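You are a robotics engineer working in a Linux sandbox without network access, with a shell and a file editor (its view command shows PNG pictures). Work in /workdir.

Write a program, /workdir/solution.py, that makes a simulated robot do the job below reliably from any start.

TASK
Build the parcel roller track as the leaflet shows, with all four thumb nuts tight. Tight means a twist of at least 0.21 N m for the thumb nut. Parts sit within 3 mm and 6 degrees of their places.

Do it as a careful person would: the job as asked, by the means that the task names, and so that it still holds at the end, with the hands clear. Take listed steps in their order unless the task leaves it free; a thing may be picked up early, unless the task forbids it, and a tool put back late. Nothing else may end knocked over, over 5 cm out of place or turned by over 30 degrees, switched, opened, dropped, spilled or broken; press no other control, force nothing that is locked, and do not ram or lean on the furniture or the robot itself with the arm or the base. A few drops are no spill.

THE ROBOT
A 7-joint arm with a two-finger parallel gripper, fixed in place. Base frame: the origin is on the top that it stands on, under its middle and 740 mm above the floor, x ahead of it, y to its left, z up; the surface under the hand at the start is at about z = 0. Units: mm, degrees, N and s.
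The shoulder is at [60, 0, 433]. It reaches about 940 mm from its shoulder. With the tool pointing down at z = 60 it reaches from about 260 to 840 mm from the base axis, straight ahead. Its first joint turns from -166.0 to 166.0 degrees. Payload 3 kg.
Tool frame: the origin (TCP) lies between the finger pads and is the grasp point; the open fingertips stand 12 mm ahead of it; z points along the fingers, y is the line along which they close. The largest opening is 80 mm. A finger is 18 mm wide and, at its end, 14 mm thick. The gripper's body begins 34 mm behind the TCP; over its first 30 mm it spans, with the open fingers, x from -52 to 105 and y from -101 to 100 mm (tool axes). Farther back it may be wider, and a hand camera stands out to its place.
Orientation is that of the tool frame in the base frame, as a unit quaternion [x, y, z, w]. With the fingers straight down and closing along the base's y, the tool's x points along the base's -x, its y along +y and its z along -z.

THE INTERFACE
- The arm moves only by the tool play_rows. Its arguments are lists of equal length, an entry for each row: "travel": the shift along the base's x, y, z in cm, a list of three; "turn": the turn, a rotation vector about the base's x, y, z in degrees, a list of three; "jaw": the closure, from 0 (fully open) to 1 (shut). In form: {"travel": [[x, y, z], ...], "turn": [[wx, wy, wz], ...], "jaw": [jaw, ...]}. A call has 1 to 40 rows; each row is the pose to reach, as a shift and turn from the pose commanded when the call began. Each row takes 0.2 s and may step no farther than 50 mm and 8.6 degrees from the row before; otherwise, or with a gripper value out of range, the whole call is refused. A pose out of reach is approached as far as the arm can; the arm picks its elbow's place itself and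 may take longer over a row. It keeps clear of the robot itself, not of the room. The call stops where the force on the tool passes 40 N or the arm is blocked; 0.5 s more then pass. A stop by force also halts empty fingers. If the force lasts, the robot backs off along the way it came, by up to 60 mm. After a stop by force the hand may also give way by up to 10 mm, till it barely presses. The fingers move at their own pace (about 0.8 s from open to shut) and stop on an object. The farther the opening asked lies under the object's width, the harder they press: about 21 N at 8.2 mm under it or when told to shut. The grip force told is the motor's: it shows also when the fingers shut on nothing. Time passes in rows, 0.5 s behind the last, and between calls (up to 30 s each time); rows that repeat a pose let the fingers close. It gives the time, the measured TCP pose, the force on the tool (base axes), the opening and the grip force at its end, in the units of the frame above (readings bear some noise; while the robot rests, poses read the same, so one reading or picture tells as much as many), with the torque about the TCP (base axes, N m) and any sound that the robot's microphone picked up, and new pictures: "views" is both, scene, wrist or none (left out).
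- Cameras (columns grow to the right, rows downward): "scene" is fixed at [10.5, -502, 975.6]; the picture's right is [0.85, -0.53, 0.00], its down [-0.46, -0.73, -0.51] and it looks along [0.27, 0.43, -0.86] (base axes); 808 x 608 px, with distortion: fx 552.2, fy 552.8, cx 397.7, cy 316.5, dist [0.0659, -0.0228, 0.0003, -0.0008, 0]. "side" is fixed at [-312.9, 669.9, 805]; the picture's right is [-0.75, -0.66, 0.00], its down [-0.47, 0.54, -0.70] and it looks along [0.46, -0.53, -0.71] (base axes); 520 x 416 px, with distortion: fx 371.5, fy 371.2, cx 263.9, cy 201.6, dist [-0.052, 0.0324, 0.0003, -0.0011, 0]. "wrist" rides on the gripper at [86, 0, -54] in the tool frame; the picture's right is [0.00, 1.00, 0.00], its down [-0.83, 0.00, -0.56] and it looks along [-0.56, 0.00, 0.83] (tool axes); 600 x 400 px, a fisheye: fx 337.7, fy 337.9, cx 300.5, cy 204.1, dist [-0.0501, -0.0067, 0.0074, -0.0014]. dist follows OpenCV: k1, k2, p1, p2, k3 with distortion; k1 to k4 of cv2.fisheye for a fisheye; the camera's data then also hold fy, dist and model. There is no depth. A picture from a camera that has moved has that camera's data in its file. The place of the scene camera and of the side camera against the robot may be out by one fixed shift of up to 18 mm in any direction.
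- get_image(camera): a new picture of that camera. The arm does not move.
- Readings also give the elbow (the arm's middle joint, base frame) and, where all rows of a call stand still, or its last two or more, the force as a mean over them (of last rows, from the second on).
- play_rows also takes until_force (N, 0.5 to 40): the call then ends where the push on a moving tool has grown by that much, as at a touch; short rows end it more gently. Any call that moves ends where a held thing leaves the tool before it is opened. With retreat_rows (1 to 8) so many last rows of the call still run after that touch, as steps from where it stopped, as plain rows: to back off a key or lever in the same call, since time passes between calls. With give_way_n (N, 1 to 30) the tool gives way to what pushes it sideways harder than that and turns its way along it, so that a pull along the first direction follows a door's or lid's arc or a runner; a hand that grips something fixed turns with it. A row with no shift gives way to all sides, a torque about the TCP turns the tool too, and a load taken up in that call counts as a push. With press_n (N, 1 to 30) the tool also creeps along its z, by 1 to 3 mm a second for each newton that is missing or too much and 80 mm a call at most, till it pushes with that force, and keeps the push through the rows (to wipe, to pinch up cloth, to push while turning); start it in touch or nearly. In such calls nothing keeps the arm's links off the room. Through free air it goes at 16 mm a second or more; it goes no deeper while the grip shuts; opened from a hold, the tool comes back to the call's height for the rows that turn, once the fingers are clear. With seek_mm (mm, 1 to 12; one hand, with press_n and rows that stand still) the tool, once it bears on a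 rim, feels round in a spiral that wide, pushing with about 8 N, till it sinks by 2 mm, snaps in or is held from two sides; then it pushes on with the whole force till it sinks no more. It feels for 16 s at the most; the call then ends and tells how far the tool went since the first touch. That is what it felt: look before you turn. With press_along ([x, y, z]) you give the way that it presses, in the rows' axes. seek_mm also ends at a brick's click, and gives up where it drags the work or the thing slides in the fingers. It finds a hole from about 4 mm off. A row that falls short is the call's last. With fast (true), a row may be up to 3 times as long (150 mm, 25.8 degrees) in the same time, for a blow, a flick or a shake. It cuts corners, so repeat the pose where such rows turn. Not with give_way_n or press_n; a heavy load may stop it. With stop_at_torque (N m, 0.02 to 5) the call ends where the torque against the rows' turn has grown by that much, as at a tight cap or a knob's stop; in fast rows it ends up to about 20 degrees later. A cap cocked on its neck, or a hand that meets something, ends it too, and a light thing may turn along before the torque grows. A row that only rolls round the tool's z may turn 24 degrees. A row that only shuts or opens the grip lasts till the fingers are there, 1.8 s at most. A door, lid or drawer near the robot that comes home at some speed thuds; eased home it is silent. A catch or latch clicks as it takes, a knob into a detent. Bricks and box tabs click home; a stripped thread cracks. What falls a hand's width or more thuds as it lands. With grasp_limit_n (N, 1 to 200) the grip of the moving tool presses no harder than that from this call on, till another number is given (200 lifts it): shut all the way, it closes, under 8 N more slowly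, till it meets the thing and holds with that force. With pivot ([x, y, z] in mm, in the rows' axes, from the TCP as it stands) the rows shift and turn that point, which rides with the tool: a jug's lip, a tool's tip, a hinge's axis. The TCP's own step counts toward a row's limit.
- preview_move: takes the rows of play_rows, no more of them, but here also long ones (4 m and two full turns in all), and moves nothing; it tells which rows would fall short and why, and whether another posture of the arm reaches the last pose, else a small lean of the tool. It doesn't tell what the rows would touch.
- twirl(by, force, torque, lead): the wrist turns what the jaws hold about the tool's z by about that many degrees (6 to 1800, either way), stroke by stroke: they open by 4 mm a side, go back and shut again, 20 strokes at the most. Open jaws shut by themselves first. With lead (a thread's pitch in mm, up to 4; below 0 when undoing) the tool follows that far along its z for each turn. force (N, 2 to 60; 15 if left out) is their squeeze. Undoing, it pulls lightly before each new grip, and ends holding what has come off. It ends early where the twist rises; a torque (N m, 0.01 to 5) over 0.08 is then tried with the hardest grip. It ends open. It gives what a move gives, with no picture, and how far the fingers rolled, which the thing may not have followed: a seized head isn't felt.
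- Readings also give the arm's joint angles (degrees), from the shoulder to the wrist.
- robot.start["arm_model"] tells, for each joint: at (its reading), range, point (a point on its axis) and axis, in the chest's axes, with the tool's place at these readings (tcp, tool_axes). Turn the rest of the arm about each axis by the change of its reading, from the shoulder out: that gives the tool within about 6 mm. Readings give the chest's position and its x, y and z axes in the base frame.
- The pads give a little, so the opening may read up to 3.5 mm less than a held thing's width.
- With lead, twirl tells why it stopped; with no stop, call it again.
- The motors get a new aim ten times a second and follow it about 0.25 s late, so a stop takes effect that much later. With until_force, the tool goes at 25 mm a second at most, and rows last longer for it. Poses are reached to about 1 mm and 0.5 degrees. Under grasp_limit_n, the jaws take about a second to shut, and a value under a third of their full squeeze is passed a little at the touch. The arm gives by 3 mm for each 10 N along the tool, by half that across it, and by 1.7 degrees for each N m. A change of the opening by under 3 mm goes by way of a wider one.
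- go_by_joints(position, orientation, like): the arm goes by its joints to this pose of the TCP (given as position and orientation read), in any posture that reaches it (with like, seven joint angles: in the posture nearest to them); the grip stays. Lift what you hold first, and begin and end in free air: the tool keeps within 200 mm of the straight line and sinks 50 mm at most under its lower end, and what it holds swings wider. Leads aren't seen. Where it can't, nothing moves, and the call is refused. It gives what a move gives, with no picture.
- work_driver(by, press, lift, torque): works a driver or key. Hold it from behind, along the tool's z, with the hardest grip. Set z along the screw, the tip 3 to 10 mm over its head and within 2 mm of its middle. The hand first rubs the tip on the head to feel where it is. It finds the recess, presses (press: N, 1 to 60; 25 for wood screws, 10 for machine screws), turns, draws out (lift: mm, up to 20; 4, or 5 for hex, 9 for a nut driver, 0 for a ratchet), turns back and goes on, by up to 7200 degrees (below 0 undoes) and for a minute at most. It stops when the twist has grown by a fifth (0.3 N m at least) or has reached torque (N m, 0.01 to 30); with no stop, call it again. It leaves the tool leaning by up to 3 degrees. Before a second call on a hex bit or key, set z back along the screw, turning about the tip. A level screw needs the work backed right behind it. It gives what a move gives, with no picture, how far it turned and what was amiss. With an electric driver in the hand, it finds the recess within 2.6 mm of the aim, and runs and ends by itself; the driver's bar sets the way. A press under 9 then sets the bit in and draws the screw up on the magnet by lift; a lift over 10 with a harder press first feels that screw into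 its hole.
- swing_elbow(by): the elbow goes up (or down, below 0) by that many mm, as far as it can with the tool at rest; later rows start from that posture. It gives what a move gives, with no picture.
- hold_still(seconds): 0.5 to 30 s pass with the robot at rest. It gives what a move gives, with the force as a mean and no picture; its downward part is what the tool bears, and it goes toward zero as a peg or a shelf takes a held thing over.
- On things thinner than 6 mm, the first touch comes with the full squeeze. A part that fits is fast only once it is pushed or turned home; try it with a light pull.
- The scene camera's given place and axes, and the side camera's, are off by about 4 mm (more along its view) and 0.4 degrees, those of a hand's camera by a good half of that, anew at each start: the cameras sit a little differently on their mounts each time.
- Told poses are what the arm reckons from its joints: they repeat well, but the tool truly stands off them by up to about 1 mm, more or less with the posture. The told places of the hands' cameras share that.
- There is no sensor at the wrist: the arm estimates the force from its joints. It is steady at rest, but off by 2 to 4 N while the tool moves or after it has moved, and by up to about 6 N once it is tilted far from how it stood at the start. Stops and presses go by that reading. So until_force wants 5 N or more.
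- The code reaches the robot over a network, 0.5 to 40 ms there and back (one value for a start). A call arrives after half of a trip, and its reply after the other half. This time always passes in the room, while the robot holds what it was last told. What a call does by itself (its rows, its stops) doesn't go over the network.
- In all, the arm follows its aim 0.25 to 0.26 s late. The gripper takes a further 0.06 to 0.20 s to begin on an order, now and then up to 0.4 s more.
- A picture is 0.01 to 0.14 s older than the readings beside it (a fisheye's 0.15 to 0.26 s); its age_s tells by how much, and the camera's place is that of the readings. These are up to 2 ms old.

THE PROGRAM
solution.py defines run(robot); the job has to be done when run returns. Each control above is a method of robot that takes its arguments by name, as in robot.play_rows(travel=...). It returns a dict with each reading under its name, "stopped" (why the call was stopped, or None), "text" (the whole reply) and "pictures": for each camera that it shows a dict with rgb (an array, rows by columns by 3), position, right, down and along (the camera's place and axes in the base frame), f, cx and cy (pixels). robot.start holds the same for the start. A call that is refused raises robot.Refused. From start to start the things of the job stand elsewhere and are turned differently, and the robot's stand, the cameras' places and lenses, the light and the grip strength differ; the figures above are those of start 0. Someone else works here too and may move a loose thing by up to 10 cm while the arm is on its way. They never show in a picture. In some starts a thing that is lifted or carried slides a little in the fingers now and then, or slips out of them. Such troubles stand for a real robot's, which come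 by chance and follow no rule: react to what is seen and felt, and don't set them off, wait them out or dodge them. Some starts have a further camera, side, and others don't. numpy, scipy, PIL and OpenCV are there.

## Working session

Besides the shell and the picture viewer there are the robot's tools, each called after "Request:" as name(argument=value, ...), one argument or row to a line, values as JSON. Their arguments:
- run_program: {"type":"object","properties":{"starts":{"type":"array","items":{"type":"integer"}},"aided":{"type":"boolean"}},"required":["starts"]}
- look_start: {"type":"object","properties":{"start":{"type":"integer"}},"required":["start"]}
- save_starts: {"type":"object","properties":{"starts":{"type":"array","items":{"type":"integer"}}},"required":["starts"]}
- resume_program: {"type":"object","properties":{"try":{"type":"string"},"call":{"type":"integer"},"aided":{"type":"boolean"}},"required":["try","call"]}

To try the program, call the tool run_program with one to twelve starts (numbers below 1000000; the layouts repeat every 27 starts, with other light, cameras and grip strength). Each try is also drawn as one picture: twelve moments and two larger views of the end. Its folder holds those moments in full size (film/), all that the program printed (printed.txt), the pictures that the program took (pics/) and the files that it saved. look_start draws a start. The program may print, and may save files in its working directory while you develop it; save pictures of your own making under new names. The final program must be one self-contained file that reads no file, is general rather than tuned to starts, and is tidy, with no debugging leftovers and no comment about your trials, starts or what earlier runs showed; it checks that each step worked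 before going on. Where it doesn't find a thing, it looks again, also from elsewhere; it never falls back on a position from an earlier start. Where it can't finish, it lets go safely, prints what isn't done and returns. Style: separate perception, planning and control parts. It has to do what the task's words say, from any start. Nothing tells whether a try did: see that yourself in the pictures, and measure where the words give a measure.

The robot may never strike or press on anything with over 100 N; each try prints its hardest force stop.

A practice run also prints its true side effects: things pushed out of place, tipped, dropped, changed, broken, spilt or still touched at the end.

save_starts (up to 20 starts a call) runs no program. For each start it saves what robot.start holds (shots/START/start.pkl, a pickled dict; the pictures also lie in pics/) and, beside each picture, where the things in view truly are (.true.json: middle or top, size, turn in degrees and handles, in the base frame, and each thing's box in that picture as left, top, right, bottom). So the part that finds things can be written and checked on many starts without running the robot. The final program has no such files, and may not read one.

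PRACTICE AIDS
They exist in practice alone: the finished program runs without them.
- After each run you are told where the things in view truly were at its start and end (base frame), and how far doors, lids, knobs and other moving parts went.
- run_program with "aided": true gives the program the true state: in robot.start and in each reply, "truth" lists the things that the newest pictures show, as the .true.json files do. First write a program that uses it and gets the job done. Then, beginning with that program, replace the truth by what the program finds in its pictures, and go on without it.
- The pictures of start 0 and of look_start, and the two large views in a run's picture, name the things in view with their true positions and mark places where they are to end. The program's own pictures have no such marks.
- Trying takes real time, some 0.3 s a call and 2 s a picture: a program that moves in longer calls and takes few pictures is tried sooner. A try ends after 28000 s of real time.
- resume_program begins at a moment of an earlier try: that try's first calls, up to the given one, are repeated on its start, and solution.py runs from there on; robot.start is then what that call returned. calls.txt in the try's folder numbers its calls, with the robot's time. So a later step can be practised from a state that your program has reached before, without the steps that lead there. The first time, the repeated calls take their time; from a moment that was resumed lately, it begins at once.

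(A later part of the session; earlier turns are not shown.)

```bash
cd /workdir/dev; wc -l src/*.py; cat build.py; cat src/00_head.py src/10_geometry.py src/20_models.py src/25_scene.py
```

```text
   20 src/00_head.py
  212 src/10_geometry.py
  215 src/20_models.py
   84 src/25_scene.py
  231 src/30_views.py
   67 src/35_charts.py
   68 src/40_room.py
  144 src/45_parts.py
  120 src/50_kinematics.py
  128 src/55_paths.py
   68 src/58_lookouts.py
  228 src/60_plans.py
   76 src/70_arm.py
 1661 total
import sys,glob
src=''.join(open(f).read() for f in sorted(glob.glob('/workdir/dev/src/*.py')))
for f in sys.argv[1:]: src+='\n\n'+open('/workdir/dev/'+f).read()
open('/workdir/solution.py','w').write(src.rstrip('\n')+'\n')
"""Builds the parcel roller track: rollers, end stop, keeper bars, spacers, guide rails, nuts.

The file has five parts: geometry, the parts' models, perception, planning and control.
Lengths are in mm, angles in degrees, and poses are 4 x 4 matrices in the robot's base frame.
"""
import copy
import heapq
import itertools
from dataclasses import dataclass, field

import cv2
import numpy as np
from scipy import ndimage, spatial
from scipy.spatial.transform import Rotation


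class Trouble(Exception):
    """A step did not work out; the message says why."""


# ======================================================================================
# Geometry
# ======================================================================================

def pose(at=(0, 0, 0), yaw=0.0, pitch=0.0, roll=0.0):
    matrix = np.eye(4)
    matrix[:3, :3] = Rotation.from_euler("ZYX", [yaw, pitch, roll], degrees=True).as_matrix()
    matrix[:3, 3] = at
    return matrix


DOWN = pose(pitch=180)


def twist(vectors):
    """The poses of shifts (first three numbers) and rotation vectors (last three)."""
    vectors = np.asarray(vectors, float)
    matrices = np.tile(np.eye(4), (*vectors.shape[:-1], 1, 1))
    matrices[..., :3, :3] = Rotation.from_rotvec(vectors[..., 3:], degrees=True).as_matrix()
    matrices[..., :3, 3] = vectors[..., :3]
    return matrices


def rotation_vector(matrix):
    return Rotation.from_matrix(matrix[:3, :3]).as_rotvec(degrees=True)


def inverse(matrix):
    return np.linalg.inv(matrix)


def apply(matrix, points):
    return np.asarray(points, float) @ matrix[:3, :3].T + matrix[:3, 3]


def shifted(matrix, by):
    moved = matrix.copy()
    moved[:3, 3] += by
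    return moved


def raised(matrix, height):
    return shifted(matrix, (0, 0, height))


def heading(vector):
    return float(np.degrees(np.arctan2(vector[1], vector[0])))


def wrapped(angle, period=360.0):
    return (angle + period / 2) % period - period / 2


def length(vectors):
    return np.linalg.norm(vectors, axis=-1)


def unit(vectors):
    return vectors / np.maximum(length(vectors), 1e-9)[..., None]


def apart(first, second):
    """The horizontal distance of two poses."""
    return float(length(first[:2, 3] - second[:2, 3]))


def line_samples(start, end, step):
    """Points along a straight edge, and the edge's direction at each of them."""
    count = max(1, int(length(end - start) / step))
    share = (np.arange(count)[:, None] + 0.5) / count
    return start + share * (end - start), np.tile(unit(end - start), (count, 1))


def slab_span(start, direction, half):
    """The stretch of the rays start + t * direction that lies within +-half."""
    direction = np.where(np.abs(direction) < 1e-9, 1e-9, direction)
    first, second = (-half - start) / direction, (half - start) / direction
    return np.minimum(first, second), np.maximum(first, second)


class Solid:
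    """A convex body; subclasses describe it in its own axes."""

    def __init__(self, frame, half):
        self.frame, self.half = frame, np.asarray(half, float)
        self.to_local = inverse(frame)

    def moved(self, matrix):
        return type(self)(matrix @ self.frame, self.half)

    def grown(self, by):
        return type(self)(self.frame, self.half + by)

    def distance(self, points):
        excess = self.excess(apply(self.to_local, points))
        return length(np.maximum(excess, 0)) + np.minimum(excess.max(axis=-1), 0)

    def hides(self, eye, points):
        """Which of the points lie behind the body as seen from the eye."""
        start = apply(self.to_local, eye)
        direction = apply(self.to_local, points) - start
        enter, leave = self.span(start, direction)
        return np.minimum(leave, 1.0) - np.maximum(enter, 0.0) > 0.3 / length(direction)

    def edges(self, eye, step):
        """Points and directions on the edges that face the eye."""
        pieces = self.local_edges(apply(self.to_local, eye), step)
        if not pieces:
            return np.zeros((0, 3)), np.zeros((0, 3))
        points, directions = (np.vstack(column) for column in zip(*pieces))
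        return apply(self.frame, points), directions @ self.frame[:3, :3].T


class Box(Solid):
    @classmethod
    def spanning(cls, x, y, z):
        limits = np.array([x, y, z], float)
        return cls(pose(limits.mean(axis=1)), np.ptp(limits, axis=1) / 2)

    def excess(self, points):
        return np.abs(points) - self.half

    def span(self, start, direction):
        enter, leave = slab_span(start, direction, self.half)
        return enter.max(axis=-1), leave.min(axis=-1)

    def local_edges(self, eye, step):
        pieces = []
        for axis, signs in itertools.product(range(3), itertools.product((-1, 1), repeat=2)):
            across = [other for other in range(3) if other != axis]
            if (eye[across] * signs > self.half[across]).any():
                start, end = -self.half, self.half.copy()
                start[across] = end[across] = self.half[across] * signs
                pieces.append(line_samples(start, end, max(step, self.half[axis] / 30)))
        return pieces


class Rod(Solid):
    """A cylinder along its z; half holds the radius twice, then half the length."""

    @classmethod
    def upright(cls, radius, z, at=(0, 0)):
        return cls(pose((*at, np.mean(z))), (radius, radius, np.ptp(z) / 2))

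    @classmethod
    def along_x(cls, radius, x):
        return cls(pose((np.mean(x), 0, 0), pitch=90), (radius, radius, np.ptp(x) / 2))

    def excess(self, points):
        return np.stack([length(points[..., :2]) - self.half[0],
                         np.abs(points[..., 2]) - self.half[2]], axis=-1)

    def span(self, start, direction):
        square = np.maximum((direction[..., :2] ** 2).sum(axis=-1), 1e-9)
        middle = -(direction[..., :2] @ start[:2]) / square
        spread = middle ** 2 - (start[:2] @ start[:2] - self.half[0] ** 2) / square
        spread = np.sqrt(np.maximum(spread, 0))
        enter, leave = slab_span(start[2], direction[..., 2], self.half[2])
        return np.maximum(enter, middle - spread), np.minimum(leave, middle + spread)

    def rim(self, side, step):
        count = max(12, int(2 * np.pi * self.half[0] / step))
        angle = np.arange(count) * 2 * np.pi / count
        cos, sin = np.cos(angle), np.sin(angle)
        return (np.c_[cos, sin, np.full(count, side)] * self.half,
                np.c_[-sin, cos, np.zeros(count)])

    def local_edges(self, eye, step):
        radius, pieces = self.half[0], []
        for side in (-1, 1):
            points, directions = self.rim(side, step)
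            seen = (eye[2] * side > self.half[2]) | (points[:, :2] @ eye[:2] > radius ** 2)
            pieces.append((points[seen], directions[seen]))
            if length(eye[:2]) > 1.5 * radius:
                angle = np.arctan2(eye[1], eye[0]) + side * np.arccos(radius / length(eye[:2]))
                foot = np.array([np.cos(angle), np.sin(angle), -1]) * self.half
                pieces.append(line_samples(foot, foot * (1, 1, -1), max(step, self.half[2] / 10)))
        return pieces


class Bore(Rod):
    """A through hole: it shows its near rim and neither hides nor blocks anything."""

    def distance(self, points):
        return np.full(np.shape(points)[:-1], np.inf)

    def hides(self, eye, points):
        return np.zeros(len(points), bool)

    def local_edges(self, eye, step):
        return [self.rim(np.sign(eye[2]), step)] if abs(eye[2]) > self.half[2] else []


def placed(solids, matrix):
    return [solid.moved(matrix) for solid in solids]


def hidden(solids, eye, points):
    mask = np.zeros(len(points), bool)
    for solid in solids:
        mask |= solid.hides(eye, points)
    return mask


def gap(solids, centres, radii):
    """The least distance of spheres (last but one axis) from the solids."""
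    least = np.full(np.shape(centres)[:-2], np.inf)
    for solid in solids:
        least = np.minimum(least, (solid.distance(centres) - radii).min(axis=-1))
    return least


# ======================================================================================
# The parts in their own axes: x runs along a part, and the fingers close along its y
# ======================================================================================

def ramp(value, low, high):
    return np.clip((value - low) / (high - low), 0, 1)


def excess_of(colours, weights):
    """A colour difference, relative to the colour's brightness."""
    return colours @ np.array(weights, np.float32) / (colours.max(axis=-1) + 12)


def blue(colours):
    return ramp(excess_of(colours, (-1, 0, 1)), 0.2, 0.36)


def green(colours):
    return ramp(np.minimum(excess_of(colours, (-1, 1, 0)), excess_of(colours, (0, 1, -1))),
                0.10, 0.25)


def red(colours):
    return ramp(excess_of(colours, (1, -1, 0)), 0.36, 0.48)


def yellow(colours):
    return ramp(excess_of(colours, (0, 1, -1)), 0.32, 0.48)


def grey(colours):
    """Bare metal and white plastic are cooler in colour than the table and the wooden racks."""
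    return ramp(excess_of(colours, (-1, 0, 1)), -0.24, 0.02) * (1 - blue(colours)) * (1 - green(colours))


def lightness(colours):
    """How much lighter each pixel is than its surroundings."""
    levels = np.log(colours.max(axis=-1) + 8)
    return 2.5 * (levels - cv2.blur(levels, (31, 31)))


def darkness(colours):
    return -lightness(colours)


@dataclass(eq=False)
class Model:
    """A part's solids and the colour to look for; lines are edges that no solid accounts for."""
    name: str
    solids: list
    tint: object = None
    step: float = 3.0
    lines: list = field(default_factory=list)

    def edges(self, eye):
        pieces = [solid.edges(eye, self.step) for solid in self.solids]
        pieces += [line_samples(*np.array(line, float), self.step) for line in self.lines]
        points, directions = (np.vstack(column) for column in zip(*pieces))
        seen = ~hidden([solid.grown(-0.05) for solid in self.solids], eye, points)
        return points[seen], directions[seen]


@dataclass(eq=False)
class Stance:
    """A way for a part to lie.

    It has the range of the middle's height, half the size from above, the turn from the part's
    upright pose, and how far it may roll and pitch from that.
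    """
    heights: tuple
    outline: tuple
    turn: np.ndarray = field(default_factory=pose)
    sway: tuple = (0, 0)

    @property
    def is_round(self):
        return self.outline[0] == self.outline[1]


@dataclass(eq=False)
class Kind(Model):
    """A kind of loose part, how it is told from its surroundings and how it may be gripped.

    half is half its size, and sure is the edge support that leaves no doubt of a find. The grip
    lies rise above its middle, at one of the slides along it, and leans by one of the pitches.
    Each of the twins is a pose in which it looks the same. Let go at a slant of up to righting,
    it falls upright.
    """
    look: object = None
    sure: float = 0.0
    half: tuple = ()
    stances: tuple = ()
    rise: float = 0.0
    slides: tuple = (0,)
    pitches: tuple = (0, 12, -12, 24, -24, 36)
    twins: tuple = (pose(), pose(yaw=180))
    righting: float = 0.0

    @property
    def width(self):
        return 2 * self.half[1]

    @property
    def is_ring(self):
        return self.half[0] == self.half[1]

    @property
    def is_bar(self):
        return self.half[0] > 100

    @property
    def is_roller(self):
        return self.half[1] == self.half[2]

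    @property
    def skin(self):
        """Points at which the part shows its own colour from any side."""
        if self.is_ring:
            return Rod(pose(), np.multiply(self.half, (0.75, 0.75, 1))).rim(1, 9)[0]
        return np.outer(np.linspace(-0.75, 0.75, 12), (self.half[0], 0, 0))

    @property
    def ends(self):
        return np.outer((-1, 1), (0 if self.is_ring else self.half[0] - 13, 0, 0))


def roller(name, tint):
    solids = [Rod.along_x(15, (-63, 63)), Rod.along_x(14.6, (-64.5, 64.5)),
              Rod.along_x(3.8, (66, 77.6)), Rod.along_x(3.8, (-77.6, -66))]
    stances = [Stance(heights, (64, 15), sway=(0, pitch))
               for heights, pitch in (((15, 27), 4), ((22, 42), 16), ((42, 68), 16))]
    return Kind(name, solids, tint, 2.0, look=tint or grey, sure=0.37, half=(78, 15, 15),
                stances=stances, rise=4, slides=(0, 20, -20, 40, -40),
                twins=[pose(yaw=yaw, roll=roll) for yaw in (0, 180) for roll in range(-45, 46, 9)], righting=9)


def bar(name, thickness, tint):
    z = (-thickness / 2, thickness / 2)
    solids = [Box.spanning((-185, 185), (-9.5, 9.5), z), Bore.upright(4.7, z, (172, 0)),
              Bore.upright(4.7, z, (-172, 0))]
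    stances = [Stance((z[1], z[1] + 20), (185, 9.5), sway=(2, 2)),
               Stance((9, 27), (185, 8), pose(roll=90), (35, 2)),
               Stance((22, 62), (185, 9.5), sway=(8, 8))]
    return Kind(name, solids, tint, 1.2, look=tint or grey, sure=0.47, half=(185, 9.5, z[1]),
                stances=stances, rise=4, slides=(0, 22, -22, 45, -45, 65, -65), pitches=(0, 12, -12), righting=45)


def ring(name, solids, bore, **traits):
    """A part that goes over a stud; the first of its solids is the widest and the uppermost."""
    radius, top = solids[0].half[0], solids[0].frame[2, 3] + solids[0].half[2]
    stances = [Stance((top, top + 9), (radius, radius)),
               Stance((top, top + 9), (radius, radius), sway=(30, 30)),
               Stance((radius - 1, radius + 9), (top, radius), pose(pitch=90), (0, 8)),
               Stance((20, 62), (radius, radius), sway=(20, 20)),
               Stance((20, 62), (top, radius), pose(pitch=90), (0, 8))]
    return Kind(name, solids + [Bore.upright(bore, (-top, top))], None, 1.5,
                half=(radius, radius, top), stances=stances,
                twins=[pose(yaw=yaw) for yaw in range(0, 360, 20)], righting=27, **traits)


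STEEL_ROLLER = roller("steel roller", None)
BRAKE_ROLLER = roller("brake roller", green)
END_STOP = Kind("end stop", [Box.spanning((-62, 62), (-4, 4), (-25, 25)),
                             Box.spanning((62, 78), (-4, 4), (-25, -16)),
                             Box.spanning((-78, -62), (-4, 4), (-25, -16))],
                red, 2.5, look=red, sure=0.3, half=(78, 4, 25), stances=[Stance((25, 38), (64, 9))],
                rise=19, slides=(0, 20, -20))
KEEPER_BAR = bar("keeper bar", 4, None)
GUIDE_RAIL = bar("guide rail", 12, yellow)
SPACER = ring("spacer", [Rod.upright(9, (-10, 10))], 4.4,
              look=lightness, sure=0.43, rise=11, pitches=(0, 15, -15, 30))
THUMB_NUT = ring("thumb nut", [Rod.upright(13.8, (-3.5, 7.5)), Rod.upright(8, (-7.5, -3.5))], 4.1,
                 look=darkness, sure=0.52, rise=10.5, pitches=(0, 15, -15))
KINDS = [GUIDE_RAIL, KEEPER_BAR, BRAKE_ROLLER, STEEL_ROLLER, END_STOP, THUMB_NUT, SPACER]

RAIL_TOP, STUD_TOP = 40.0, 90.0
STUDS = list(itertools.product((-172, 172), (-78, 78)))
NOTCHES = [-140 + 42 * index for index in range(7)] + [147]


def frame_model():
    """The frame: x points to its red end."""
    solids = [Box.spanning((-185, 185), y, (4, RAIL_TOP)) for y in ((-88, -68), (68, 88))]
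    solids += [Box.spanning((x - 15, x + 15), (-68, 68), (4, 11.5)) for x in (-165, 0, 165)]
    solids += [Rod.upright(3.95, (RAIL_TOP, STUD_TOP), stud) for stud in STUDS]
    lines = [((x + lip, 68.5 * side, RAIL_TOP), (x + lip, 79 * side, RAIL_TOP))
             for x, lip, side in itertools.product(NOTCHES, (-6.4, 6.4), (-1, 1))]
    return Model("frame", solids, None, 3.0, lines)


FRAME = frame_model()


def finger_solids(opening):
    """The fingers in the tool's axes, a little oversize."""
    solids = []
    for side in (-1, 1):
        inner = side * opening / 2
        solids.append(Box.spanning((-10, 10), sorted((inner - side * 0.5, inner + side * 15)), (-9, 12)))
        solids.append(Box.spanning((-12, 12), sorted((inner + side * 2, inner + side * 30)), (-45, -7)))
    return solids


def finger_lines(side):
    """The edges of one open finger that the hand camera sees."""
    lines = [((9, 49.3, -5), (9, 49.3, 8)), ((9, 54.26, -5), (9, 54.26, 8)),
             ((9, 41, 9.09), (9, 52.5, 9.09)), ((7, 48.04, -6), (-7, 48.04, -6)),
             ((-8.28, 41, -6), (-8.28, 47.5, -6))]
    return list(np.array(lines) * (1, side, 1))


OPEN_FINGERS = Model("fingers", [], None, 0.5, finger_lines(-1) + finger_lines(1))
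FINGER_WHITE = [(9, y, z) for y in (-51.8, 51.8) for z in range(-4, 8, 2)]


TABLE_HALF = (399, 599)
TABLE = Model("table", [], None, 12.0, outline(*[
    (x * TABLE_HALF[0], y * TABLE_HALF[1], 0) for x, y in ((-1, -1), (1, -1), (1, 1), (-1, 1))]))
LEAFLET = Model("leaflet", [], None, 8.0,
                outline((0, -210, 0), (148.5, -210, 257.2), (148.5, 210, 257.2), (0, 210, 0)))

# In the table's axes, x towards the wall: wall, window sill and what the next tables carry.
FURNITURE = [Box.spanning((400, 900), (-2000, 2000), (-500, 2000)),
             Box.spanning((338, 400), (-2000, 2000), (296, 350)),
             Box.spanning((-400, 400), (680, 2000), (0, 100)),
             Box.spanning((-400, 400), (-2000, -680), (0, 100))]
LEAFLET_BOARD = Box(pose((76, 0, 128), pitch=30), (4, 212, 151))
GROUND = Box.spanning((-2000, 2000), (-2000, 2000), (-500, 0))
CLUTTER = Box.spanning((-2000, 2000), (-2000, 2000), (-500, 58))
FRAME_BLOCK = Box.spanning((-187, 187), (-93, 93), (0, STUD_TOP))
RED_CROSSBAR = Box.spanning((130, 200), (-68, 68), (0, 75))


@dataclass(eq=False)
class Part:
    """A part at a pose; stance and support tell how it was last seen."""
    model: Kind
    where: np.ndarray
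    stance: Stance = None
    support: float = 0.0

    @property
    def solids(self):
        return placed(self.model.solids, self.where)

    def offset_from(self, where):
        """How far its ends are from where they would be at another pose."""
        return float(length(apply(self.where, self.model.ends) - apply(where, self.model.ends)).max())


def solids_of(parts):
    return [solid for part in parts for solid in part.solids]


@dataclass
class Room:
    table: np.ndarray
    leaflet: np.ndarray

    @property
    def furniture(self):
        solids = placed(FURNITURE, self.table) + [LEAFLET_BOARD.moved(self.leaflet)]
        return [solid.grown(2) for solid in solids]

    @property
    def cover(self):
        """What hides the table from the camera."""
        return OWN_BASE + self.furniture[1:2] + self.furniture[-1:]


@dataclass
class Scene:
    """What is known of the workplace.

    The built parts are kept in the frame's axes, felt holds the spots where a finger met
    something, and bare holds points of the table that no rack is near.
    """
    room: Room
    frame: np.ndarray
    bare: np.ndarray = None
    loose: list = field(default_factory=list)
    built: list = field(default_factory=list)
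    felt: list = field(default_factory=list)

    def work(self):
        """The solids of the frame and of all that has been built on it."""
        return placed(FRAME.solids + solids_of(self.built), self.frame)

    def things(self, without=None):
        return self.work() + solids_of(part for part in self.loose if part is not without)

    def obstacles(self, without=None):
        return [GROUND] + self.room.furniture + self.felt + self.things(without)

    def airspace(self):
        """The generous bounds that the arm stays outside of between its errands."""
        return [CLUTTER, FRAME_BLOCK.moved(self.frame)] + self.room.furniture
```

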